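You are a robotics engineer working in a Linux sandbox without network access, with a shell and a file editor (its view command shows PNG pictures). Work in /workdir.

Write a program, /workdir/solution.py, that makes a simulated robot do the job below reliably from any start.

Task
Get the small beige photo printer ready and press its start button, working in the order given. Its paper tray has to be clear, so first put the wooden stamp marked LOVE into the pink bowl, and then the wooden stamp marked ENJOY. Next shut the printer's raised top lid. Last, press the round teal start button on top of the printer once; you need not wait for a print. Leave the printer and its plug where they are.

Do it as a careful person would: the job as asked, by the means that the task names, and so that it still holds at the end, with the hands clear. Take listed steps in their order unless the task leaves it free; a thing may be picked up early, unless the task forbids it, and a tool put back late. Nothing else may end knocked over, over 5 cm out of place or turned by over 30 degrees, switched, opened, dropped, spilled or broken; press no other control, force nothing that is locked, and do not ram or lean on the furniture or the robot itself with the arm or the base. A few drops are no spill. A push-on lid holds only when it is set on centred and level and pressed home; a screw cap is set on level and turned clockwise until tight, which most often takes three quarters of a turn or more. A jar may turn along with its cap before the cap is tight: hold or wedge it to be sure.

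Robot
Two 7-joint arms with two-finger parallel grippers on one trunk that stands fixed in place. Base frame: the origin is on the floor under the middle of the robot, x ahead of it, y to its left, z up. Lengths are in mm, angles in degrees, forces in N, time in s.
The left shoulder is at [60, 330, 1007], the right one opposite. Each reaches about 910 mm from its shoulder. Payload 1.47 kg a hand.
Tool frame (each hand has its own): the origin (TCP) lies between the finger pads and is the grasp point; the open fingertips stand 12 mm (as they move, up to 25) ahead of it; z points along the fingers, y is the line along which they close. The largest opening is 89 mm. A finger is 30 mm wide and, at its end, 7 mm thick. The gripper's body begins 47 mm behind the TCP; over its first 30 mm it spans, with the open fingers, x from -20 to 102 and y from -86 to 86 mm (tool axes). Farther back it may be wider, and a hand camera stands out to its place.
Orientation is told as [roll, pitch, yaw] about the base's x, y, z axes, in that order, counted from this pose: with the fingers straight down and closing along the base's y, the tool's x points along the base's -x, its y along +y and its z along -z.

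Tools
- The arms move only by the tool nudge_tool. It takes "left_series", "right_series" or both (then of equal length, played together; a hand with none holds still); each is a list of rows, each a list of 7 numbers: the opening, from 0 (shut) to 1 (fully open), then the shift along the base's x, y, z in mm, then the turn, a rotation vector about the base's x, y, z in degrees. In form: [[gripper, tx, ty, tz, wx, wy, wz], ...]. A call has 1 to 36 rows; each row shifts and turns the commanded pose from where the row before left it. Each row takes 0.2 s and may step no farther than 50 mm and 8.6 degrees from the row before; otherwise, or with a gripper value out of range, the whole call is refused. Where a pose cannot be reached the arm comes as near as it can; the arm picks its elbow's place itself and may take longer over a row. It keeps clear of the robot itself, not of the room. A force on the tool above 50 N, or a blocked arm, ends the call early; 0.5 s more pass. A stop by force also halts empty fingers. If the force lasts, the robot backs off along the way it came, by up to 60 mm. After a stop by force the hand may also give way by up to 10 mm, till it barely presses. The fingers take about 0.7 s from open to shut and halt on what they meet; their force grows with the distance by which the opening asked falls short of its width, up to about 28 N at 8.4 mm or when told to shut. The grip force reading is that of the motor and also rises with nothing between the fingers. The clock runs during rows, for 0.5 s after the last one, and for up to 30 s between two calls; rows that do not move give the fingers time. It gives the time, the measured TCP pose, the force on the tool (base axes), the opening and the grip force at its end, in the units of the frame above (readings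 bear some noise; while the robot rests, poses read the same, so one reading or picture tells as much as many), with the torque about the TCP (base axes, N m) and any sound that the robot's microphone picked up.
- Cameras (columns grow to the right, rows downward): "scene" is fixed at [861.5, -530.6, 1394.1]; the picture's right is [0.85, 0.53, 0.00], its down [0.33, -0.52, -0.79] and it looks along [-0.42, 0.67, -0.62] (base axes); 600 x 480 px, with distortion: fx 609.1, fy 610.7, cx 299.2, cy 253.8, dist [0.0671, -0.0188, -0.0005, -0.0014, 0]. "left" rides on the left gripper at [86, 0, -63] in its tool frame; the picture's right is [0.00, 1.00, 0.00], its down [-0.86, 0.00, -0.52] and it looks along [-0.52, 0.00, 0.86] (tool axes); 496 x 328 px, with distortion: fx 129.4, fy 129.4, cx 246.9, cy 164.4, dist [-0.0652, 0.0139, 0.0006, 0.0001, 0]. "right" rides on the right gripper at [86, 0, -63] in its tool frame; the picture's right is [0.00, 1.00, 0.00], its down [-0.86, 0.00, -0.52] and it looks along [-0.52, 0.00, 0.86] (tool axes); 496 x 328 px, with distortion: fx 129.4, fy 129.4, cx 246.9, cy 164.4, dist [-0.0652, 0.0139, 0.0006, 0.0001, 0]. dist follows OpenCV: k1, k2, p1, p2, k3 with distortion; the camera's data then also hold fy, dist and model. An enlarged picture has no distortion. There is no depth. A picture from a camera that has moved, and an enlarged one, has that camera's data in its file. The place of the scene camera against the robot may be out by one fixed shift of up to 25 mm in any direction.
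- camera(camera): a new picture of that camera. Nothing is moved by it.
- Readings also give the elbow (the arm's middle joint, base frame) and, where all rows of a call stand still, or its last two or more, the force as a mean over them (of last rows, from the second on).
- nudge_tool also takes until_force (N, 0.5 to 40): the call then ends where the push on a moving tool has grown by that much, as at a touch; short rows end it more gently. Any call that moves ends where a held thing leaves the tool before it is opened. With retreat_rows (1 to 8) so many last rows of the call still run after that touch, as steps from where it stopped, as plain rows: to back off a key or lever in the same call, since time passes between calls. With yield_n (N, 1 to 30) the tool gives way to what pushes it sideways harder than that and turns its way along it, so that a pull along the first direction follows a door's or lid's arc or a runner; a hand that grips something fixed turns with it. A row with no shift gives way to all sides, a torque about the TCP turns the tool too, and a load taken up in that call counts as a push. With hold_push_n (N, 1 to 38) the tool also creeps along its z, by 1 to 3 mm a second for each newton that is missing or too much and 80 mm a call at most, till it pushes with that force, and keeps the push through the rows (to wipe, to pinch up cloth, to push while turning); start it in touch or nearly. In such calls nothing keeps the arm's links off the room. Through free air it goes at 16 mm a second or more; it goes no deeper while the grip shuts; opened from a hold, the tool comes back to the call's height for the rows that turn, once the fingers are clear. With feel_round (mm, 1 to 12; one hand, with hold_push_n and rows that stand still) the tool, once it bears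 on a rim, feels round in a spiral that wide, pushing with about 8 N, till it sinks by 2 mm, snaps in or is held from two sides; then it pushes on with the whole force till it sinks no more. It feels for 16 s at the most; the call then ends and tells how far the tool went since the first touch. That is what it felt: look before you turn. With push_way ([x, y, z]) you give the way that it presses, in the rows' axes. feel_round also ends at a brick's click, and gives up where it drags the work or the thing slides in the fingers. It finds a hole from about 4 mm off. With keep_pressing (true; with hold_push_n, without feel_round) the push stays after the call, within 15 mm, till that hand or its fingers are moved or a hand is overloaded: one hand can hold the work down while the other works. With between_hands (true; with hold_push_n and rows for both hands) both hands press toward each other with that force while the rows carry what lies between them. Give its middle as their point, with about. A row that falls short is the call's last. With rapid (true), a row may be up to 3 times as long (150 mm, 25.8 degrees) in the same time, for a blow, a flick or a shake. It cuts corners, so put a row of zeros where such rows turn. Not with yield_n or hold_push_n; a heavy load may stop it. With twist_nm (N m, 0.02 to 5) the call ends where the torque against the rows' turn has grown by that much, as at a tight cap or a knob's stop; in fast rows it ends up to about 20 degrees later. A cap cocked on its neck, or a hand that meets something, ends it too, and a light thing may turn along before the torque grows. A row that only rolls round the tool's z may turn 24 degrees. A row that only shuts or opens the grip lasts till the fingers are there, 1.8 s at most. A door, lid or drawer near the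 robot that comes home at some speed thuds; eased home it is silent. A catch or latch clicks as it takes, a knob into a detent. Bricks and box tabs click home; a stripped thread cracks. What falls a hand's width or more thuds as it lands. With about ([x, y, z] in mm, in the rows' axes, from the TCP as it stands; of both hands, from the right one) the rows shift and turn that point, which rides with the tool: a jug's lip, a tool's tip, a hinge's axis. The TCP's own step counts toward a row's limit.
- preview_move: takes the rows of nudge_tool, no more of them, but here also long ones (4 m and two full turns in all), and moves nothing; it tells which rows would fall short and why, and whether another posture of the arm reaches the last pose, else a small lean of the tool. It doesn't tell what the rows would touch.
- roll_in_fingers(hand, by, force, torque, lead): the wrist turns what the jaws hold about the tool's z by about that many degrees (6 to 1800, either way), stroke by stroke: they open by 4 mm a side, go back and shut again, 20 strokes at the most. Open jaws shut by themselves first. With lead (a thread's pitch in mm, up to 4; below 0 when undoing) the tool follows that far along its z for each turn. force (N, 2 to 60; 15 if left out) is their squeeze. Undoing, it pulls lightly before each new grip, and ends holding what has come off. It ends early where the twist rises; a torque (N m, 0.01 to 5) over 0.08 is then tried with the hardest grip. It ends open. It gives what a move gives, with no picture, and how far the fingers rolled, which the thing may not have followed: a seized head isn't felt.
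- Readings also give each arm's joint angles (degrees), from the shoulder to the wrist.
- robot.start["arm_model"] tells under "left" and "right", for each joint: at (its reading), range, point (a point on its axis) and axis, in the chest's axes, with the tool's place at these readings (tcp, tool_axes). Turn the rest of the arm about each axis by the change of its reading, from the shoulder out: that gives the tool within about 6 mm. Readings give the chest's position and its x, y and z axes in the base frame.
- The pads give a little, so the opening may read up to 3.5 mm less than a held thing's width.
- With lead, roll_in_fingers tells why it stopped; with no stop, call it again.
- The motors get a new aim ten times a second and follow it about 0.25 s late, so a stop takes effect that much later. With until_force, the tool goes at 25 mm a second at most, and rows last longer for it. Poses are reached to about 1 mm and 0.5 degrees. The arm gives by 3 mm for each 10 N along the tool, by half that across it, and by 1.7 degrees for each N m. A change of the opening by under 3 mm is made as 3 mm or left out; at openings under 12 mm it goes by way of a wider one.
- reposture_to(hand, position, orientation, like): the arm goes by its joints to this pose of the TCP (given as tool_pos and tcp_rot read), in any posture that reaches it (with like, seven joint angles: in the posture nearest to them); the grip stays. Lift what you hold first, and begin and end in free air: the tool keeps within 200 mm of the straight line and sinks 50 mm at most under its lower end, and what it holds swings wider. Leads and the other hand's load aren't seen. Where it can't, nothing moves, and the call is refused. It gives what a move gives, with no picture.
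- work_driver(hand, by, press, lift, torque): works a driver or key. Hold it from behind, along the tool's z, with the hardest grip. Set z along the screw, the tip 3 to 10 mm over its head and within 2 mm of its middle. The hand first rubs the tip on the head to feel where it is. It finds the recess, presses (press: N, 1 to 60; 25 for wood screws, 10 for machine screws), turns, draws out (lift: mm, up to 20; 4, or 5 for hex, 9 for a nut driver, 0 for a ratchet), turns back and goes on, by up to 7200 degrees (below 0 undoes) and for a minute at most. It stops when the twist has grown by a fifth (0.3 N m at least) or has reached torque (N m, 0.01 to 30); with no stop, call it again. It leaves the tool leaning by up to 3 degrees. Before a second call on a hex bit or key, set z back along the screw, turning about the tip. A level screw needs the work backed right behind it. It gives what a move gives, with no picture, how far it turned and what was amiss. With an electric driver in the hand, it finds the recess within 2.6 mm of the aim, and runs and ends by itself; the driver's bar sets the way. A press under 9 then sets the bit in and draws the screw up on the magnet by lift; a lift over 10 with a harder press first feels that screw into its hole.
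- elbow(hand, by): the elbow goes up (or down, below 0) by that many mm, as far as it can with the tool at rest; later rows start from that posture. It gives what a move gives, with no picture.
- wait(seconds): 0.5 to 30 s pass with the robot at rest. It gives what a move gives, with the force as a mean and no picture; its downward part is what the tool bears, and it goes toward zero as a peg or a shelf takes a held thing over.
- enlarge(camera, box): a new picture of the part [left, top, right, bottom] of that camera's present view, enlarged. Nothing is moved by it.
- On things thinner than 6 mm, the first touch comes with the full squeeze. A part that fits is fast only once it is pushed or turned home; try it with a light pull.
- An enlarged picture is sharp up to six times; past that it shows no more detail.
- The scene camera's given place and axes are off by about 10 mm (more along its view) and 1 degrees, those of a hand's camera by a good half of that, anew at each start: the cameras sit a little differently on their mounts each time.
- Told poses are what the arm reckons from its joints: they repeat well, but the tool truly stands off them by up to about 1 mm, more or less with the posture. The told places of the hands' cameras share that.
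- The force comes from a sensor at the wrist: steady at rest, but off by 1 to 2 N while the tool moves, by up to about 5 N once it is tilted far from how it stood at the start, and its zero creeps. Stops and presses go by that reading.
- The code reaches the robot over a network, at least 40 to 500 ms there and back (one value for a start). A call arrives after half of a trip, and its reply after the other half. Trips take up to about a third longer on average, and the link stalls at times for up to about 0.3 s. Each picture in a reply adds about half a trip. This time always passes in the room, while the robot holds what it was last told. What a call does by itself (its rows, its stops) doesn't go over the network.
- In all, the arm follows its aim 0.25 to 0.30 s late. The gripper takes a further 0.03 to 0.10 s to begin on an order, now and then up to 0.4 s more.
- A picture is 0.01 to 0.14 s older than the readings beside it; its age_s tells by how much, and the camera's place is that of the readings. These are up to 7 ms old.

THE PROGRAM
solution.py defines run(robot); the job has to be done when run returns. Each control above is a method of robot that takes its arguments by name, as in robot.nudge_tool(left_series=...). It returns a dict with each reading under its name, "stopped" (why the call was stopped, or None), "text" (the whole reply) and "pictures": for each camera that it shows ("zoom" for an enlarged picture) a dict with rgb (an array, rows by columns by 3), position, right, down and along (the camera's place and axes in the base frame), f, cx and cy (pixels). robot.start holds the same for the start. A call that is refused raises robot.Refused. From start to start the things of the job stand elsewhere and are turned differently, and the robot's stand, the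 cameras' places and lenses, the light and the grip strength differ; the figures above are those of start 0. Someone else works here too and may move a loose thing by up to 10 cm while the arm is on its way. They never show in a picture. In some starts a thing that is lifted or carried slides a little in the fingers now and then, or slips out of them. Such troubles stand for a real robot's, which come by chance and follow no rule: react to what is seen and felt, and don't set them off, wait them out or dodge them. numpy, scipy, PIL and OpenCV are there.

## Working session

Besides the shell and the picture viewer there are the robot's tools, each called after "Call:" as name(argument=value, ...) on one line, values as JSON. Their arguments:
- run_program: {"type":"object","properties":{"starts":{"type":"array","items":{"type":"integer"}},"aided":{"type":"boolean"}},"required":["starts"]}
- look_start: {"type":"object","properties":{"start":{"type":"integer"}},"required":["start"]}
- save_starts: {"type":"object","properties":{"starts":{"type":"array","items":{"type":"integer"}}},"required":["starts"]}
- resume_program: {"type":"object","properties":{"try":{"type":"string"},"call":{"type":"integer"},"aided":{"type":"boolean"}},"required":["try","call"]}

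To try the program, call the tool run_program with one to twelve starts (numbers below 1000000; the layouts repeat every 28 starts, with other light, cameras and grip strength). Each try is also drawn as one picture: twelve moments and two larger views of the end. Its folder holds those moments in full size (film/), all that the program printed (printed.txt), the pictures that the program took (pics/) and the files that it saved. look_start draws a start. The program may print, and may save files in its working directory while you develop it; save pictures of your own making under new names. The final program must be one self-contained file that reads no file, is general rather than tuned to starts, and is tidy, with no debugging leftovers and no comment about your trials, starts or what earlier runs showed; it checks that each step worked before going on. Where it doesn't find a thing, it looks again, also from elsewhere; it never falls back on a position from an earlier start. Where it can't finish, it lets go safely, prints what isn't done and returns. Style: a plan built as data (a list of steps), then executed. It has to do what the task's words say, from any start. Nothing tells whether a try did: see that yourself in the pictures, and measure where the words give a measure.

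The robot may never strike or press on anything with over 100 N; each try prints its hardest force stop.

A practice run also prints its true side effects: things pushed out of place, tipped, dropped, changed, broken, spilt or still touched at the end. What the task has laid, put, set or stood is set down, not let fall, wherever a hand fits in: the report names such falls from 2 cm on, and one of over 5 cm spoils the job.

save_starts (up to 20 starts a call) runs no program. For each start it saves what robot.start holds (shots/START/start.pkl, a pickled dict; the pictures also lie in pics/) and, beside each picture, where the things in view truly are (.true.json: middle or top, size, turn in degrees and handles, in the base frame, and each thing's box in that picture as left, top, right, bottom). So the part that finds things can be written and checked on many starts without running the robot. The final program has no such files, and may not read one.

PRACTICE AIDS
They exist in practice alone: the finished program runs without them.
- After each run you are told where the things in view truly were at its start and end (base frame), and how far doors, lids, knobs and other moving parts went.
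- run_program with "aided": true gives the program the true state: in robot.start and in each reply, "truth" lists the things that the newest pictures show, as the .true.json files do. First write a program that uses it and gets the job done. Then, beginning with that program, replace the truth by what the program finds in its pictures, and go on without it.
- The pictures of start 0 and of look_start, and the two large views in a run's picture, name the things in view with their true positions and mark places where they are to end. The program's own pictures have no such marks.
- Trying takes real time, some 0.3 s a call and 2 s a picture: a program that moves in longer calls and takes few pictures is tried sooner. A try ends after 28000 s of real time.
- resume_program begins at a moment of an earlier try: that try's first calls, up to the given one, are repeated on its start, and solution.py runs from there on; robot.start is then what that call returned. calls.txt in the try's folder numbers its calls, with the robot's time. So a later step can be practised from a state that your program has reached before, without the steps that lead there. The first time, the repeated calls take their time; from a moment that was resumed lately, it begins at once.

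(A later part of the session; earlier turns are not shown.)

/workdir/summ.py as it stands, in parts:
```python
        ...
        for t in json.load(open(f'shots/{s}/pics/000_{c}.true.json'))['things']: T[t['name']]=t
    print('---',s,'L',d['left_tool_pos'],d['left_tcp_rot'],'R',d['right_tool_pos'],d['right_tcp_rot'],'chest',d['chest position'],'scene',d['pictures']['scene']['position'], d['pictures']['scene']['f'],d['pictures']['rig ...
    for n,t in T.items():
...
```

View /tmp/sc0.png

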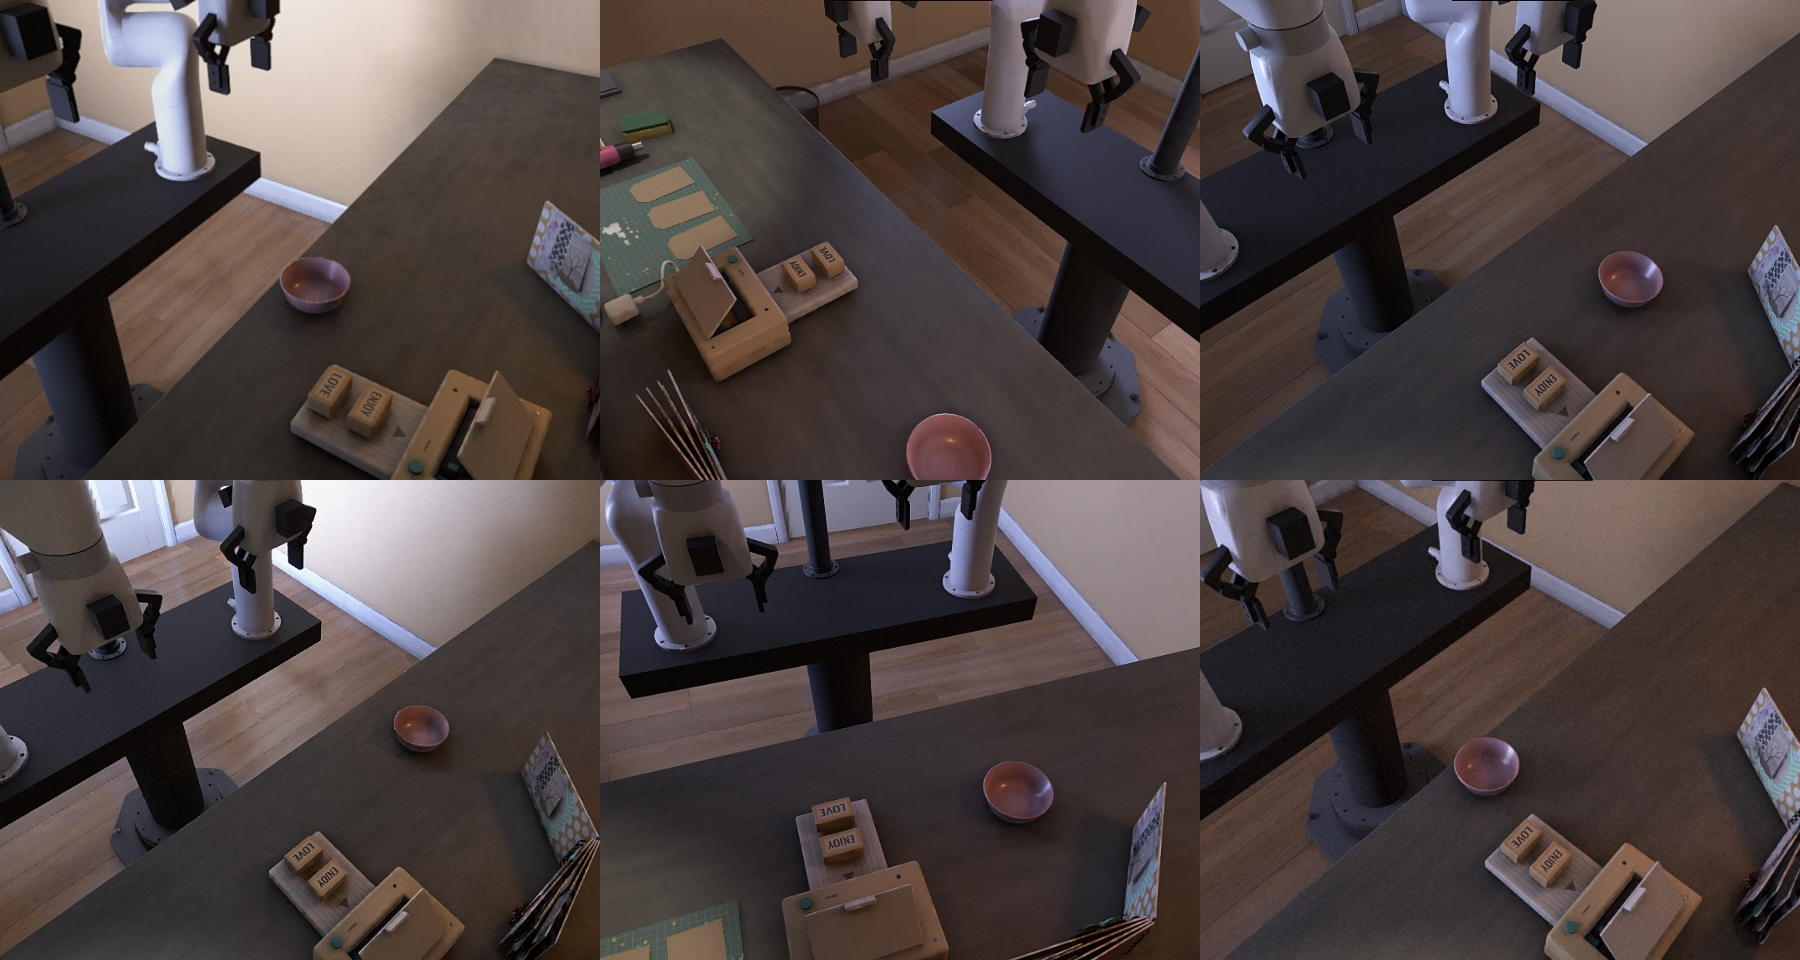

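View /tmp/sc6.png

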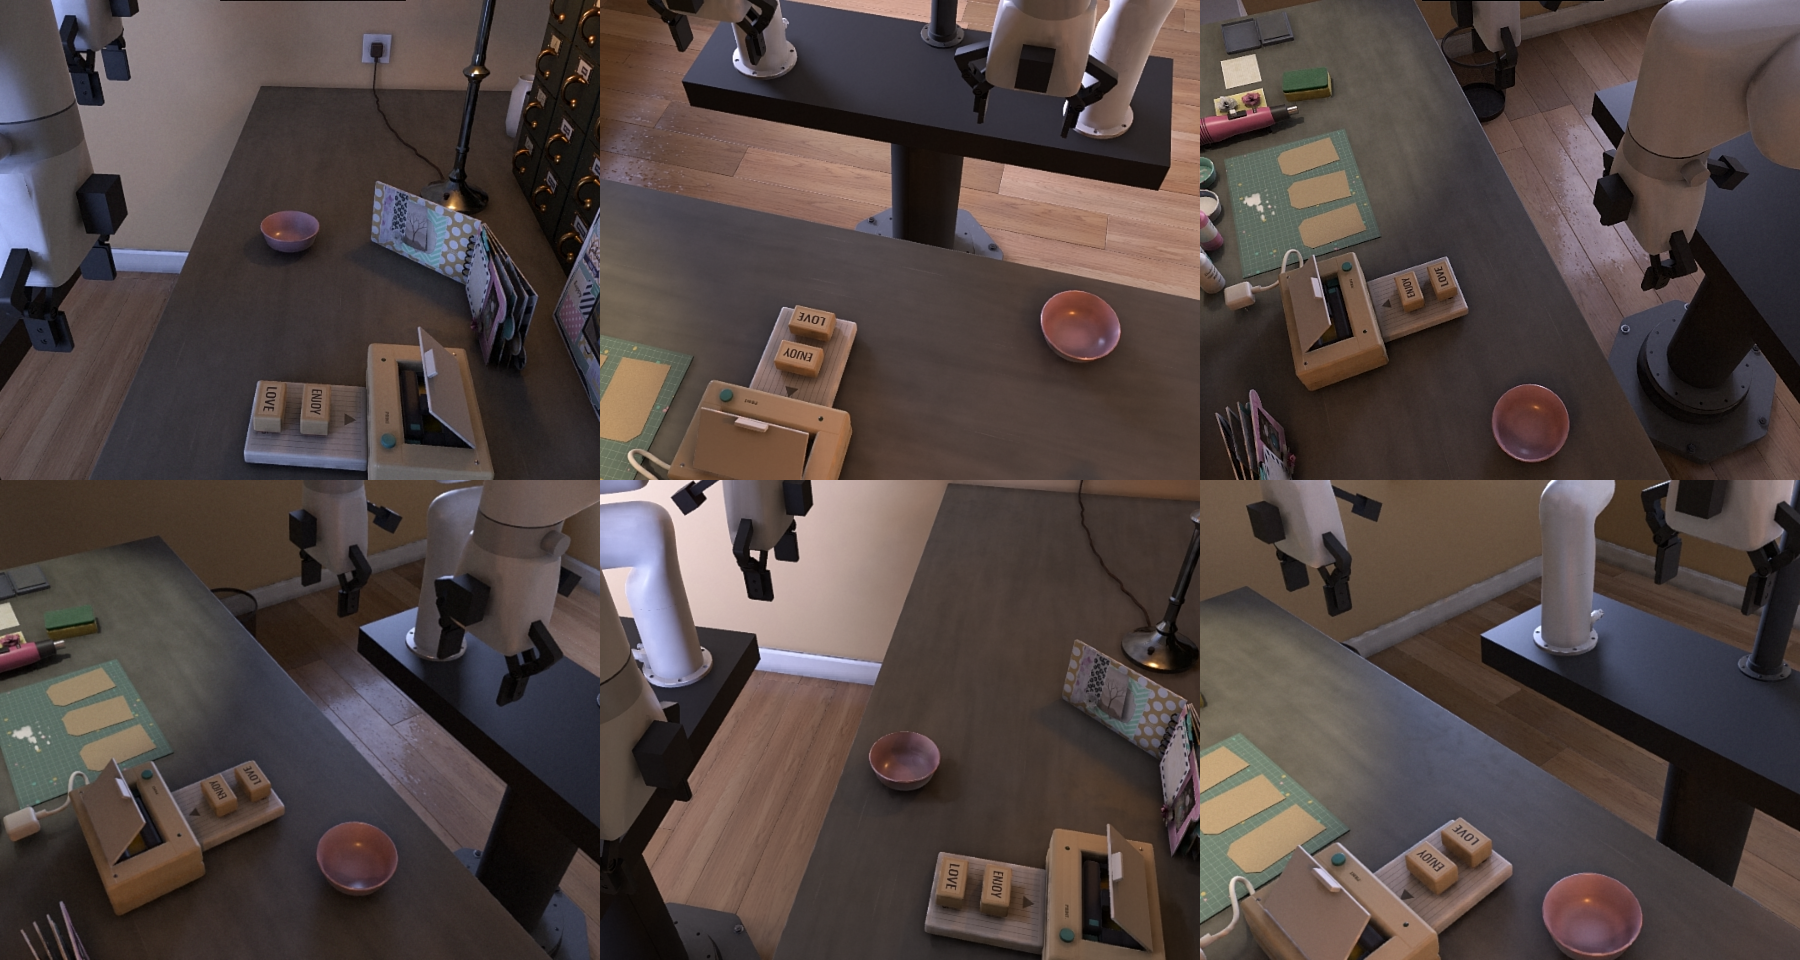

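View /tmp/sc18.png

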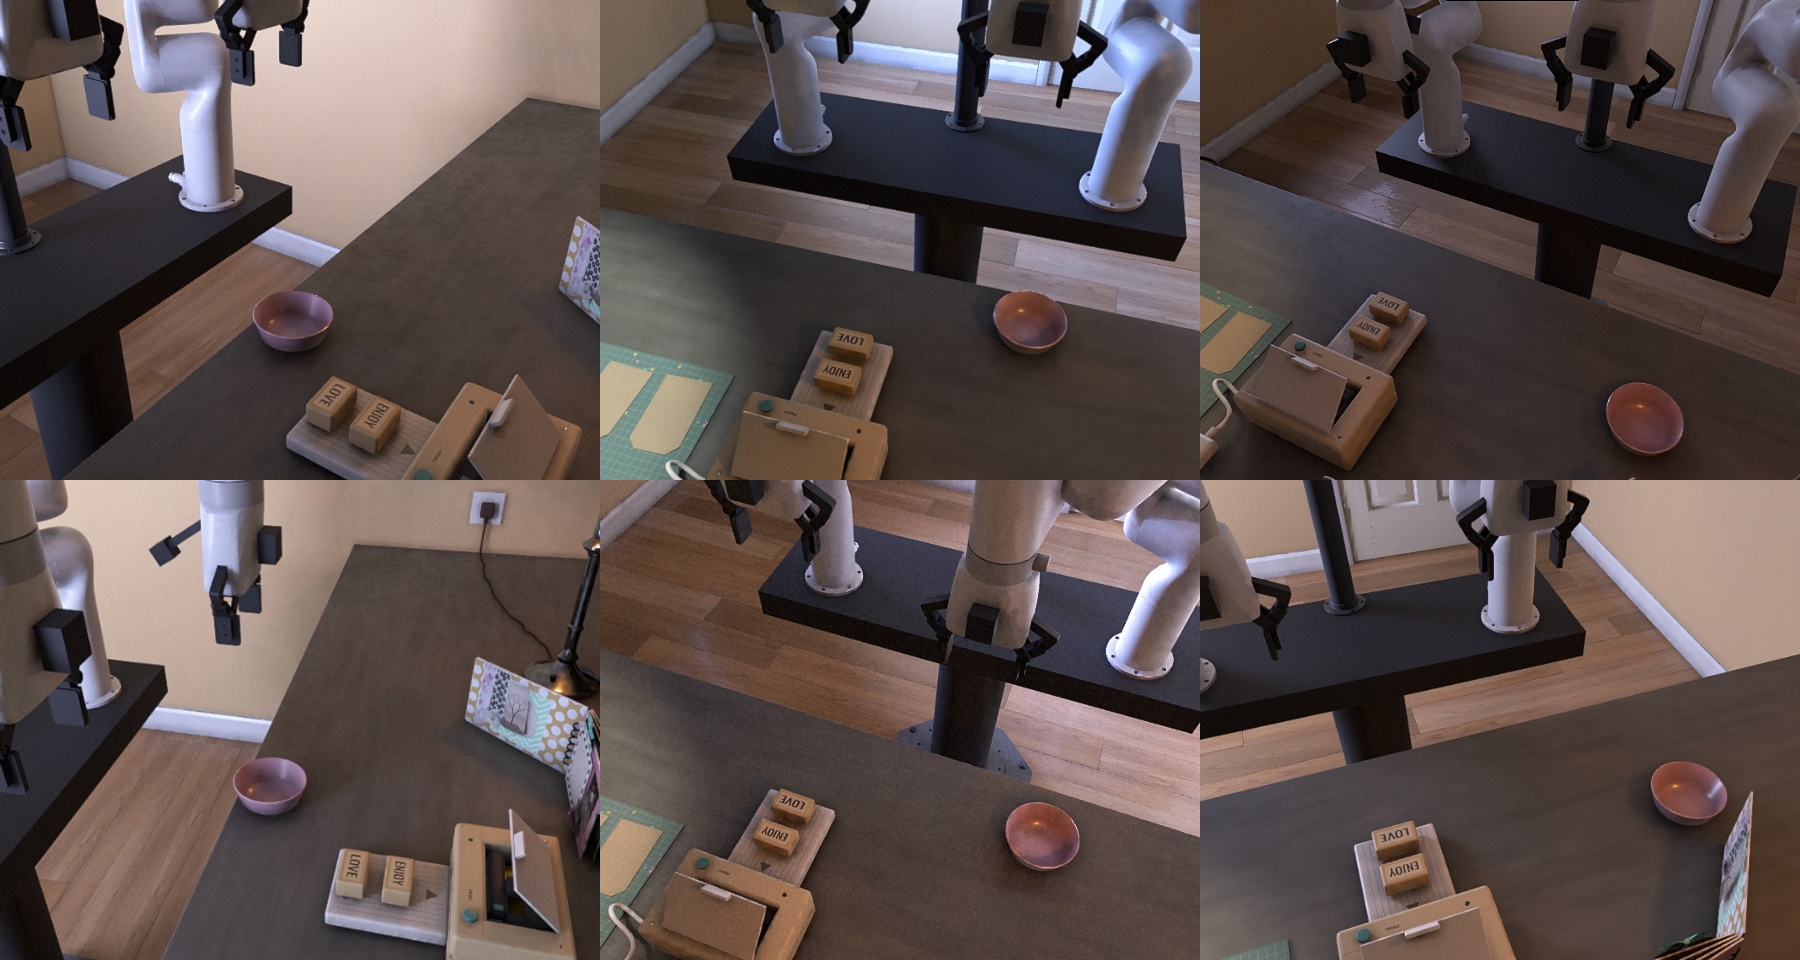

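```bash
cd /workdir; mkdir -p dev
cat > dev/kin.py <<'E'
import pickle,json,numpy as np
from scipy.spatial.transform import Rotation as Rot
from scipy.optimize import least_squares
d=pickle.load(open('/workdir/shots/0/start.pkl','rb'))
M=d['arm_model']; CH=np.array(d['chest position'])
R0=np.diag([-1.,1,-1])
def fk(side,q):
    m=M[side]; p=np.array(m['tcp']); R=np.array(m['tool_axes']).T
    for i in range(6,-1,-1):
        a=np.array(m['axis'][i]); c=np.array(m['point'][i])
        Q=Rot.from_rotvec(a*np.radians(q[i]-m['at'][i])).as_matrix()
        p=c+Q@(p-c); R=Q@R
    return p+CH,R
def ik(side,p,R,q0=None):
    m=M[side]; q0=np.array(m['at']) if q0 is None else q0
    lo,hi=np.array(m['range']).T
    def f(q):
        pp,RR=fk(side,q)
        return np.r_[pp-p,300*Rot.from_matrix(RR@R.T).as_rotvec(),0.002*(q-q0)]
    r=least_squares(f,q0,bounds=(lo,hi))
    return r.x,np.linalg.norm(r.fun[:6])
def rot(yaw,pitch,flip=0):
    return Rot.from_euler('z',yaw,degrees=True).as_matrix()@Rot.from_euler('y',-pitch,degrees=True).as_matrix()@Rot.from_euler('z',flip,degrees=True).as_matrix()@R0
def wrist(side,p,R):
    sh=np.array([60,330 if side=='left' else -330,1007.])
    w=p-R[:,2]*247; v=w-sh; h=v-R[:,2]*(v@R[:,2])
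    return np.linalg.norm(v-76*h/np.linalg.norm(h))
if __name__=='__main__':
  for s in range(28):
    T={}
    for c in ['left','right','scene']:
        for t in json.load(open(f'/workdir/shots/{s}/pics/000_{c}.true.json'))['things']: T[t['name']]=t
    e=np.array(T['enjoy stamp']['centre'])+[0,0,10]; b=np.array(T['pink bead bowl']['centre'])+[0,0,20]
    out=[]
    for side in ['left','right']:
        sh=np.array([60,330 if side=='left' else -330])
        az=np.degrees(np.arctan2(b[1]-sh[1],b[0]-sh[0]))
        out.append(side[0]+' '+' '.join('%d:%d/%d'%(pt,wrist(side,e,rot(0,pt)),wrist(side,b,rot(az,pt))) for pt in (0,20,30,40)))
    print(s,e[:2],b[:2],' | '.join(out))
  for side in ['left','right']:
    for p,R in [([695,-130,810],rot(0,30)),([695,-130,810],rot(0,30,180)),([695,-30,810],rot(0,30,180)),([500,100,800],rot(0,30,180)),([776,-92,850],rot(0,20))]:
        q,e=ik(side,np.array(p),R); print(side,p,q.round(),round(e,1),wrist(side,np.array(p),R))
E
python3 dev/kin.py
```

```text
0 [695. -80.] [516.  95.] l 0:681/438 20:613/357 30:585/325 40:563/303 | r 0:608/548 20:532/467 30:501/435 40:478/411
1 [ 695. -130.] [681. 249.] l 0:709/551 20:644/470 30:617/438 40:596/414 | r 0:591/774 20:513/693 30:482/660 40:458/635
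2 [695. -80.] [653. 173.] l 0:681/538 20:613/457 30:585/425 40:563/402 | r 0:608/702 20:532/621 30:501/589 40:478/564
3 [695. -30.] [588. 331.] l 0:655/453 20:585/372 30:556/340 40:533/318 | r 0:628/771 20:554/690 30:524/657 40:501/632
4 [ 695. -130.] [679. 155.] l 0:709/568 20:644/487 30:617/455 40:596/431 | r 0:591/711 20:513/630 30:482/597 40:458/573
5 [ 695. -130.] [505. -62.] l 0:709/518 20:644/437 30:617/404 40:596/381 | r 0:591/445 20:513/363 30:482/331 40:458/309
6 [645. -80.] [573. 337.] l 0:640/438 20:573/357 30:547/325 40:525/303 | r 0:562/766 20:487/685 30:456/652 40:433/628
7 [695. -30.] [550. 329.] l 0:655/415 20:585/334 30:556/302 40:533/281 | r 0:628/746 20:554/665 30:524/632 40:501/607
8 [695. -80.] [596. 185.] l 0:681/480 20:613/399 30:585/367 40:563/344 | r 0:608/668 20:532/587 30:501/554 40:478/530
9 [ 645. -130.] [529.  57.] l 0:669/468 20:606/386 30:580/354 40:560/332 | r 0:544/533 20:467/452 30:435/419 40:412/396
10 [695. -80.] [538. 126.] l 0:681/445 20:613/363 30:585/331 40:563/309 | r 0:608/585 20:532/504 30:501/472 40:478/448
11 [645. -30.] [562. 143.] l 0:612/461 20:543/379 30:515/347 40:493/325 | r 0:583/615 20:511/533 30:481/501 40:459/477
12 [695. -80.] [664.  90.] l 0:681/575 20:613/494 30:585/461 40:563/438 | r 0:608/660 20:532/579 30:501/547 40:478/522
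13 [695. -80.] [601. 305.] l 0:681/467 20:613/385 30:585/353 40:563/331 | r 0:608/759 20:532/678 30:501/645 40:478/620
14 [695. -80.] [512. 186.] l 0:681/400 20:613/318 30:585/286 40:563/265 | r 0:608/611 20:532/530 30:501/497 40:478/473
15 [ 695. -130.] [647. 220.] l 0:709/522 20:644/441 30:617/409 40:596/386 | r 0:591/729 20:513/648 30:482/615 40:458/591
16 [695. -80.] [498.  27.] l 0:681/458 20:613/376 30:585/344 40:563/322 | r 0:608/490 20:532/409 30:501/377 40:478/354
17 [695. -30.] [601. 320.] l 0:655/466 20:585/385 30:556/353 40:533/330 | r 0:628/770 20:554/689 30:524/657 40:501/632
18 [645. -80.] [458.  35.] l 0:640/421 20:573/339 30:547/307 40:525/286 | r 0:562/465 20:487/384 30:456/352 40:433/329
19 [645. -30.] [472. 211.] l 0:612/355 20:543/272 30:515/241 40:493/222 | r 0:583/605 20:511/524 30:481/491 40:459/467
20 [ 645. -130.] [594. 305.] l 0:669/460 20:606/378 30:580/346 40:560/324 | r 0:544/754 20:467/673 30:435/641 40:412/616
21 [695. -80.] [493.  75.] l 0:681/428 20:613/346 30:585/314 40:563/293 | r 0:608/518 20:532/436 30:501/404 40:478/381
22 [ 695. -130.] [549. 232.] l 0:709/424 20:644/342 30:617/310 40:596/289 | r 0:591/670 20:513/589 30:482/556 40:458/532
23 [645. -30.] [642. 394.] l 0:612/511 20:543/429 30:515/397 40:493/374 | r 0:583/853 20:511/773 30:481/740 40:459/715
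24 [695. -80.] [620. 193.] l 0:681/502 20:613/420 30:585/388 40:563/365 | r 0:608/691 20:532/610 30:501/577 40:478/553
25 [ 695. -130.] [587. 125.] l 0:709/491 20:644/409 30:617/377 40:596/354 | r 0:591/621 20:513/540 30:482/507 40:458/483
26 [695. -80.] [502. 217.] l 0:681/382 20:613/300 30:585/268 40:563/248 | r 0:608/628 20:532/547 30:501/514 40:478/490
27 [ 645. -130.] [ 473. -121.] l 0:669/537 20:606/455 30:580/423 40:560/400 | r 0:544/388 20:467/306 30:435/275 40:412/254
left [695, -130, 810] [  49.   62.  -16.   59.   -9.   38. -130.] 0.0 617.5188373860834
left [695, -130, 810] [  53.   89. -102.   27.  -90.  -60. -154.] 82.4 617.5188373860834
left [695, -30, 810] [  46.   88. -101.   27.  -90.  -64. -160.] 34.3 556.3542264086361
left [500, 100, 800] [ 175.  -16. -155.  128. -171.   -3. -175.] 96.4 322.6536380736765
left [776, -92, 850] [  35.   76.  -11.   23.    0.   61. -146.] 32.3 688.7897023240886
right [695, -130, 810] [  32.   36.  -15.  107.  -11.   10. -148.] 0.0 482.3325409811651
right [695, -130, 810] [ 59.  47. -42. 103.  51.  17. -12.] 0.0 482.3325409811651
right [695, -30, 810] [ 65.  54. -45.  93.  42.  23.   6.] 0.0 524.6971676522993
right [500, 100, 800] [103.  54. -58. 110.  42.  24.  28.] 0.0 461.6308643635383
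right [776, -92, 850] [  27.   52.  -11.   66.    2.   44. -160.] 0.0 605.0280670411533
```

```bash
cd /workdir; cat > dev/base.py <<'E'
import numpy as np, cv2, pickle
from scipy.spatial.transform import Rotation as Rot
R0=np.diag([-1.,1,-1])
def rz(a): return Rot.from_euler('z',a,degrees=True).as_matrix()
def ry(a): return Rot.from_euler('y',a,degrees=True).as_matrix()
def lean(az,pitch,flip=180): return rz(az)@ry(-pitch)@rz(flip)@R0
class Arm:
    def __init__(s,robot,side):
        s.r=robot; s.side=side; s.grip=1.0; s.last=robot.start
    def g(s,k): return s.last[s.side+'_'+k]
    @property
    def pos(s): return np.array(s.g('tool_pos'))
    @property
    def rot(s): return Rot.from_euler('xyz',s.g('tcp_rot'),degrees=True).as_matrix()@R0
    def rows(s,rows,**k):
        for i in range(0,len(rows),36):
            s.last=s.r.nudge_tool(**{s.side+'_series':[[float(x) for x in r] for r in rows[i:i+36]]},**k)
            if s.last['stopped']: print('STOP',s.last['stopped']); break
        return s.last
    def move(s,p=None,R=None,step=35,rv=None,**k):
        d=np.zeros(3) if p is None else np.array(p)-s.pos
        w=np.zeros(3) if R is None else Rot.from_matrix(R@s.rot.T).as_rotvec(degrees=True)
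        if rv is not None: w=np.array(rv,float)
        n=int(max(1,np.ceil(np.linalg.norm(d)/step),np.ceil(np.linalg.norm(w)/8)))
        return s.rows([[s.grip,*(d/n),*(w/n)]]*n,**k)
    def jaw(s,g):
        s.grip=g; return s.rows([[g,0,0,0,0,0,0]]*2)
    def show(s,t=''):
        print(t,'t',s.last['t'],s.pos,s.g('tcp_rot'),'F',s.g('ft_force'),'T',s.g('torque'),'w',s.g('gripper_width'),s.g('finger_force'),'q',s.g('joint angles'))
def truth(rep,T):
    t=rep.get('truth')
    if t is None: return T
    if isinstance(t,dict):
        t=t.get('things',t)
    for x in t: T[x['name']]=x
    return T
E
cat dev/base.py > solution.py; cat >> solution.py <<'E'
def run(robot):
    print(repr(robot.start['truth'])[:600])
    T=truth(robot.start,{})
    L=Arm(robot,'left')
    st=np.array(T['love stamp']['centre']); b=np.array(T['pink bead bowl']['centre'])
    L.move([450,150,1080],rv=[0,0,180]); L.show('flip'); print(L.last['text']); print(L.last['pictures'].keys())
    L.move(st+[-30,0,180],lean(0,30)); L.show('look')
    r=robot.camera(camera='left'); print(r['text'])
    r=robot.enlarge(camera='left',box=[150,80,350,280]); print(r['text']); print({k:(v if k!='rgb' else v.shape) for k,v in r['pictures']['zoom'].items()})
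    r=robot.enlarge(camera='left',box=[0,0,496,328]); print({k:(v if k!='rgb' else v.shape) for k,v in r['pictures']['zoom'].items()})
    L.move(st+[0,0,70],lean(0,30)); L.show('hover')
    r=robot.enlarge(camera='left',box=[150,110,350,310])
    r=robot.enlarge(camera='scene',box=[270,300,470,480]);print({k:(v if k!='rgb' else v.shape) for k,v in r['pictures']['zoom'].items()})
    L.move(st+[-4,0,22],step=15); L.show('down')
    L.jaw(0); L.show('grip')
    r=robot.enlarge(camera='left',box=[150,110,350,310])
    r=robot.enlarge(camera='scene',box=[270,320,400,450])
    L.move(L.pos+[0,0,40],step=15); L.show('up')
    az=-25
    L.move([b[0]-4*np.cos(np.radians(az)),b[1]-4*np.sin(np.radians(az)),L.pos[2]],lean(az,30)); L.show('over')
    r=robot.enlarge(camera='left',box=[130,90,370,328])
    L.move(L.pos+[0,0,-70],step=3,until_force=3); L.show('touch'); print(L.last['text'])
    r=robot.enlarge(camera='scene',box=[260,220,380,340])
    L.jaw(0.72); L.show('open')
    L.move(L.pos+[0,0,80],step=15); L.show('up')
    r=robot.enlarge(camera='left',box=[130,90,370,328])
    print(r['truth'])
E
```

```text
(no output)
```

Call:
run_program(starts=[0], aided=true)

```text
start 0: the program ran to its end; ended at 26 s after 20 calls; force stops 0; side effects: none; picture: runs/003_start0/film.png
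truly, at the start (base frame, mm): love stamp middle [640.0, -80.0, 799.0], turned -90.0 degrees; pink bead bowl middle [516.0, 95.0, 780.0], turned -46.0 degrees; enjoy stamp middle [695.0, -80.0, 799.0], turned -90.0 degrees; printer lid middle [839.0, -80.0, 859.0], turned to 44.7 degrees (shut 0.0, open 100.0); print key middle [776.0, -142.0, 831.0], slid to -0.0 (shut 0.0, open 3.0)
truly, at the end (base frame, mm): love stamp middle [517.0, 96.0, 779.0], turned -115.0 degrees; pink bead bowl middle [516.0, 96.0, 780.0], turned -46.0 degrees; enjoy stamp middle [695.0, -80.0, 799.0], turned -90.0 degrees; printer lid middle [839.0, -80.0, 859.0], turned to 44.6 degrees (shut 0.0, open 100.0); print key middle [776.0, -142.0, 831.0], slid to -0.0 (shut 0.0, open 3.0); photo printer middle [748.0, -80.0, 794.0], turned -90.0 degrees; ink ribbon cassette middle [829.0, -80.0, 814.0], turned -90.0 degrees; album cover middle [852.0, 298.0, 822.0], turned to 139.3 degrees (shut 0.0, open 194.0); pink page middle [926.0, 138.0, 820.0], turned to 10.6 degrees (shut 0.0, open 186.0); journal card middle [937.0, 101.0, 848.0], turned -86.0 degrees; teal page middle [937.0, 132.0, 823.0], turned to 6.8 degrees (shut 0.0, open 182.0); gold dotted page middle [946.0, 134.0, 826.0], turned to 3.2 degrees (shut 0.0, open 178.0); scrapbook album middle [945.0, 138.0, 822.0], turned -90.0 degrees
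truly, parts that move: printer lid turns from 0 (shut) to 100 (open) degrees: 44.7 at the start, 44.6 to 44.7 on the way, 44.6 at the end; print key slides from 0 (shut) to 3 (open) mm: -0 at the start, -0 to -0 on the way, -0 at the end; pink page turns from 0 (shut) to 186 (open) degrees: 10.6 at the start, 10.6 to 10.6 on the way, 10.6 at the end; teal page turns from 0 (shut) to 182 (open) degrees: 6.8 at the start, 6.8 to 6.8 on the way, 6.8 at the end; gold dotted page turns from 0 (shut) to 178 (open) degrees: 3.2 at the start, 3.2 to 3.2 on the way, 3.2 at the end; album cover turns from 0 (shut) to 194 (open) degrees: 139.3 at the start, 139.3 to 139.3 on the way, 139.3 at the end
[0.1, 30.2, 154.9] F [-1.4, -1.0, 1.1] T [0.17, -0.11, 0.08] w 64.1 0.0 q [36.6, 16.9, -15.5, 142.4, -32.0, -10.6, 31.0]
up t 25.6 [512.5  97.3 880.9] [0.2, 30.2, 155.0] F [-1.3, -0.7, 0.8] T [0.12, -0.11, 0.06] w 64.1 0.1 q [9.0, 2.4, 16.7, 143.7, -11.5, 3.9, 11.8]
[{'name': 'love stamp', 'centre': [517.0, 96.0, 779.0], 'size': [58.0, 34.0, 28.0], 'yaw': -115.0, 'tilt': 0, 'foot_top_z': [765.0, 793.0]}, {'name': 'pink bead bowl', 'centre': [516.0, 96.0, 780.0], 'size': [108.0, 105.0, 41.0], 'yaw': -46.0, 'tilt': 0, 'foot_top_z': [760.0, 801.0]}, {'name': 'enjoy stamp', 'centre': [695.0, -80.0, 799.0], 'size': [58.0, 34.0, 28.0], 'yaw': -90.0, 'tilt': 0, 'foot_top_z': [785.0, 813.0]}, {'name': 'printer lid', 'centre': [839.0, -80.0, 859.0], 'handles': [[821.0, -80.0, 888.0]], 'moves': 'turns', 'axis': [0.0, 1.0, 0.0], 'pivot': [866.0, -80.0, 831.0], 'now': 44.6, 'shut_open': [0.0, 100.0]}, {'name': 'print key', 'centre': [776.0, -142.0, 831.0], 'handles': [[776.0, -142.0, 834.0]], 'moves': 'slides', 'axis': [0.0, 0.0, -1.0], 'now': -0.0, 'shut_open': [0.0, 3.0]}, {'name': 'photo printer',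 'centre': [748.0, -80.0, 794.0], 'size': [184.0, 267.0, 69.0], 'yaw': -90.0, 'tilt': 0, 'foot_top_z': [760.0, 829.0]}, {'name': 'ink ribbon cassette', 'centre': [829.0, -80.0, 814.0], 'size': [112.0, 62.0, 26.0], 'yaw': -90.0, 'tilt': 0, 'foot_top_z': [801.0, 827.0]}, {'name': 'album cover', 'centre': [852.0, 298.0, 822.0], 'handles': [[780.0, 357.0, 865.0]], 'moves': 'turns', 'axis': [0.0, 0.0, -1.0], 'pivot': [928.0, 230.0, 822.0], 'now': 139.3, 'shut_open': [0.0, 194.0]}, {'name': 'pink page', 'centre': [926.0, 138.0, 820.0], 'handles': [[927.0, 41.0, 865.0]], 'moves': 'turns', 'axis': [0.0, 0.0, -1.0], 'pivot': [928.0, 230.0, 822.0], 'now': 10.6, 'shut_open': [0.0, 186.0]}, {'name': 'journal card', 'centre': [937.0, 101.0, 848.0], 'size': [78.0, 1.0, 84.0], 'yaw': -86.0, 'tilt': 0, 'foot_top_z': [806.0, 890.0]}, {'name': 'teal page', 'centre': [937.0, 132.0, 823.0], 'handles': [[943.0, 41.0, 836.0]], 'moves': 'turns', 'axis': [0.0, 0.0, -1.0], 'pivot': [928.0, 230.0, 822.0], 'now': 6.8, 'shut_open': [0.0, 182.0]}, {'name': 'gold dotted page', 'centre': [946.0, 134.0, 826.0], 'handles': [[957.0, 43.0, 808.0]], 'moves': 'turns', 'axis': [0.0, 0.0, -1.0], 'pivot': [928.0, 230.0, 822.0], 'now': 3.2, 'shut_open': [0.0, 178.0]}, {'name': 'scrapbook album', 'centre': [945.0, 138.0, 822.0], 'size': [204.0, 55.0, 125.0], 'yaw': -90.0, 'tilt': 0, 'foot_top_z': [760.0, 885.0]}]
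```

```bash
cd /workdir/runs/003_start0; cut -c1-330 printed.txt | head -80; ls . pics; cat calls.txt | cut -c1-150
```

```text
[{'name': 'love stamp', 'centre': [640.0, -80.0, 799.0], 'size': [58.0, 34.0, 28.0], 'yaw': -90.0, 'tilt': 0, 'foot_top_z': [785.0, 813.0]}, {'name': 'pink bead bowl', 'centre': [516.0, 95.0, 780.0], 'size': [108.0, 105.0, 41.0], 'yaw': -46.0, 'tilt': 0, 'foot_top_z': [760.0, 801.0]}, {'name': 'enjoy stamp', 'centre': [695.0, -8
flip t 5.2 [ 449.   150.2 1078.9] [0.2, -0.1, -179.9] F [-0.2, -0.1, -0.2] T [0.02, -0.02, 0.0] w 88.7 0.1 q [27.1, -9.7, -2.2, 109.0, -0.1, 80.7, 25.1]
t: 5.2
left_tool_pos: [449.0, 150.2, 1078.9]
left_tcp_rot: [0.2, -0.1, -179.9]
left_ft_force: [-0.2, -0.1, -0.2]
left_torque: [0.02, -0.02, 0.0]
left_gripper_width: 88.7
left_finger_force: 0.1
left_joint angles: [27.1, -9.7, -2.2, 109.0, -0.1, 80.7, 25.1]
left_elbow: [62.9, 331.1, 1305.0]
right_tool_pos: [342.7, -189.0, 1126.7]
right_tcp_rot: [0.0, 0.1, 0.0]
right_ft_force: [0.0, 0.1, 0.0]
right_torque: [-0.02, 0.0, 0.0]
right_gripper_width: 88.7
right_finger_force: 0.1
right_joint angles: [64.5, -34.4, -25.1, 117.9, -13.9, 93.9, -137.6]
right_elbow: [26.0, -453.9, 1275.9]
left joints allow a turn about the tool's z of: [200.0, -150.0]
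chest position: [0.2, 0.3, 1007.1]
chest axes: [[1.0, 0.0, 0.0], [0.0, 1.0, 0.0], [0.0, 0.0, 1.0]]
dict_keys([])
look t 7.8 [609.6 -80.4 979.1] [-0.2, 29.9, 179.9] F [-1.1, -1.3, 0.9] T [0.17, -0.06, 0.06] w 88.7 0.1 q [42.2, 26.8, -0.8, 87.8, -27.3, 45.6, 57.4]
taken
1.52 times; it has an f, cx and cy of its own
{'position': array([ 652.7,  -80.3, 1076.8]), 'right': array([ 9.0e-04, -1.0e+00, -4.1e-03]), 'down': array([-0.9998, -0.001 ,  0.0198]), 'along': array([-0.0198,  0.0041, -0.9998]), 'f': 196.4, 'cx': 242.7, 'cy': 136.1, 'age_s': 0.046, 'rgb': (324, 496, 3)}
{'position': array([ 652.8,  -80.1, 1076.6]), 'right': array([ 0.001 , -1.    , -0.0043]), 'down': array([-0.9998, -0.0011,  0.0199]), 'along': array([-0.0199,  0.0043, -0.9998]), 'f': 118.6, 'cx': 247.2, 'cy': 162.9, 'age_s': 0.032, 'rgb': (324, 496, 3)}
hover t 9.8 [640.7 -79.2 868.9] [-0.2, 30.0, 180.0] F [-1.3, -1.1, 0.9] T [0.14, -0.08, 0.05] w 88.7 0.0 q [41.3, 38.8, -3.4, 87.2, -30.3, 34.0, 61.5]
{'position': array([ 861.5, -530.6, 1394.1]), 'right': array([0.8478, 0.5303, 0.    ]), 'down': array([ 0.3263, -0.5216, -0.7883]), 'along': array([-0.4181,  0.6683, -0.6153]), 'f': 1639.2, 'cx': 110.2, 'cy': -123.5, 'age_s': 0.061, 'rgb': (479, 600, 3)}
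down t 11.5 [636.1 -80.7 820.7] [0.2, 30.1, -179.9] F [-1.5, -1.4, 1.2] T [0.18, -0.09, 0.07] w 88.7 0.0 q [42.7, 42.7, -5.5, 88.9, -32.4, 28.4, 65.6]
grip t 13.6 [635.6 -81.  821.2] [0.1, 30.1, -179.9] F [-1.1, -1.0, 1.0] T [0.14, -0.07, 0.06] w 58.0 28.1 q [42.8, 42.7, -5.6, 88.9, -32.5, 28.5, 65.7]
up t 15.1 [635.5 -81.  860.5] [0.0, 30.1, -179.9] F [-1.2, -1.0, 0.5] T [0.12, -0.08, 0.03] w 58.0 27.9 q [42.1, 38.8, -4.1, 88.6, -30.8, 32.6, 62.7]
over t 17.1 [512.1  97.5 861. ] [0.2, 30.2, 155.0] F [-1.4, -1.0, 0.7] T [0.16, -0.1, 0.08] w 58.0 27.6 q [13.4, 5.8, 10.7, 143.7, -20.6, 0.4, 19.2]
STOP stopped in row 23 (left hand): the force on the tool changed by as much as was asked; the commanded pose now lies on the row's line, as far along as the tool got
touch t 22.4 [512.7  97.3 801.6] [0.1, 30.2, 154.9] F [-1.0, -1.3, 1.5] T [0.16, -0.09, 0.06] w 58.0 27.8 q [36.6, 16.9, -15.5, 142.4, -32.0, -10.6, 31.0]
t: 22.4
left_tool_pos: [512.7, 97.3, 801.6]
left_tcp_rot: [0.1, 30.2, 154.9]
left_ft_force: [-1.0, -1.3, 1.5]
left_torque: [0.16, -0.09, 0.06]
left_gripper_width: 58.0
left_finger_force: 27.8
left_joint angles: [36.6, 16.9, -15.5, 142.4, -32.0, -10.6, 31.0]
left_elbow: [176.0, 261.0, 1273.0]
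right_tool_pos: [342.7, -189.0, 1126.7]
right_tcp_rot: [0.0, 0.1, 0.0]
right_ft_force: [0.0, 0.2, -0.2]
right_torque: [-0.02, -0.01, 0.0]
right_gripper_width: 88.7
right_finger_force: 0.0
right_joint angles: [64.5, -34.4, -25.1, 117.9, -13.9, 93.9, -137.6]
right_elbow: [26.0, -453.9, 1275.9]
left joints allow a turn about the tool's z of: [350.0, -340.0]
chest position: [0.2, 0.3, 1007.1]
chest axes: [[1.0, 0.0, 0.0], [0.0, 1.0, 0.0], [0.0, 0.0, 1.0]]
stopped in row 23 (left hand): the force on the tool changed by as much as was asked; the commanded pose now lies on the row's line, as far along as the tool got
open t 23.8 [512.7  97.3 801.6] [0.1, 30.2, 154.9] F [-1.4, -1.0, 1.1] T [0.17, -0.11, 0.08] w 64.1 0.0 q [36.6, 16.9, -15.5, 142.4, -32.0, -10.6, 31.0]
up t 25.6 [512.5  97.3 880.9] [0.2, 30.2, 155.0] F [-1.3, -0.7, 0.8] T [0.12, -0.11, 0.06] w 64.1 0.1 q [9.0, 2.4, 16.7, 143.7, -11.5, 3.9, 11.8]
[{'name': 'love stamp', 'centre': [517.0, 96.0, 779.0], 'size': [58.0, 34.0, 28.0], 'yaw': -115.0, 'tilt': 0, 'foot_top_z': [765.0, 793.0]}, {'name': 'pink bead bowl', 'centre': [516.0, 96.0, 780.0], 'size': [108.0, 105.0, 41.0], 'yaw': -46.0, 'tilt': 0, 'foot_top_z': [760.0, 801.0]}, {'name': 'enjoy stamp', 'centre': [695.0, -8
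.:
calls.txt
film
film.png
pics
printed.txt
solution.py

pics:
000_left.json
000_left.png
000_right.json
000_right.png
000_scene.json
000_scene.png
004_left.json
004_left.png
005_zoom.json
005_zoom.png
006_zoom.json
006_zoom.png
008_zoom.json
008_zoom.png
009_zoom.json
009_zoom.png
013_zoom.json
013_zoom.png
014_zoom.json
014_zoom.png
018_zoom.json
018_zoom.png
021_zoom.json
021_zoom.png
024_zoom.json
024_zoom.png
1 5.2 s nudge_tool
2 7.8 s nudge_tool
3 7.9 s camera
4 8.1 s enlarge
5 8.2 s enlarge
6 9.8 s nudge_tool
7 9.9 s enlarge
8 10.1 s enlarge
9 11.5 s nudge_tool
10 13.6 s nudge_tool
11 13.6 s enlarge
12 13.8 s enlarge
13 15.1 s nudge_tool
14 17.1 s nudge_tool
15 17.2 s enlarge
16 22.4 s nudge_tool
17 22.5 s enlarge
18 23.8 s nudge_tool
19 25.6 s nudge_tool
20 25.7 s enlarge
```

View /workdir/runs/003_start0/film.png

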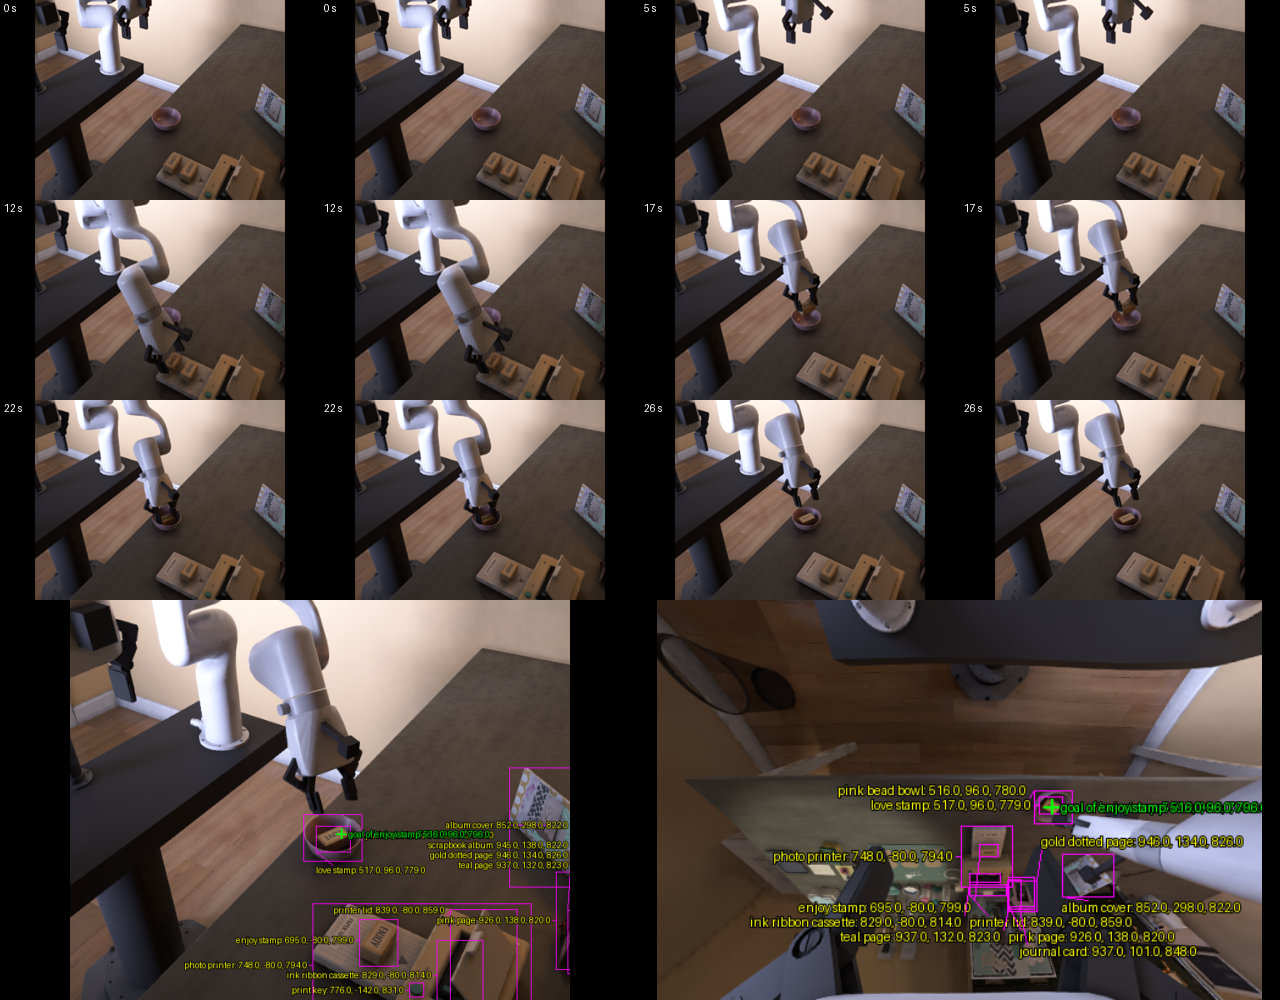

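```bash
cd /workdir; cat > dev/mont.py <<'E'
import sys,numpy as np
from PIL import Image,ImageDraw
def mont(files,out,cols=3,w=None,gain=1.0):
    ims=[Image.open(f).convert('RGB') if isinstance(f,str) else Image.fromarray(f) for f in files]
    if w: ims=[i.resize((w,int(i.height*w/i.width)),Image.LANCZOS) for i in ims]
    W=max(i.width for i in ims);H=max(i.height for i in ims)
    M=Image.new('RGB',(W*cols,H*((len(ims)+cols-1)//cols)))
    for k,(i,f) in enumerate(zip(ims,files)):
        if gain!=1: i=Image.fromarray(np.clip(np.array(i)*gain,0,255).astype('uint8'))
        M.paste(i,(k%cols*W,k//cols*H))
        if isinstance(f,str): ImageDraw.Draw(M).text((k%cols*W+3,k//cols*H+3),'/'.join(f.split('/')[-3:]).replace('pics/',''),fill=(255,255,0))
    M.save(out)
if __name__=='__main__': mont(sys.argv[3:],sys.argv[1],int(sys.argv[2]))
E
cd runs/003_start0/pics; python3 ../../../dev/mont.py /tmp/m.png 3 004_left.png 005_zoom.png 006_zoom.png 008_zoom.png 013_zoom.png 018_zoom.png 024_zoom.png 014_zoom.png 021_zoom.png
```

```text
(no output)
```

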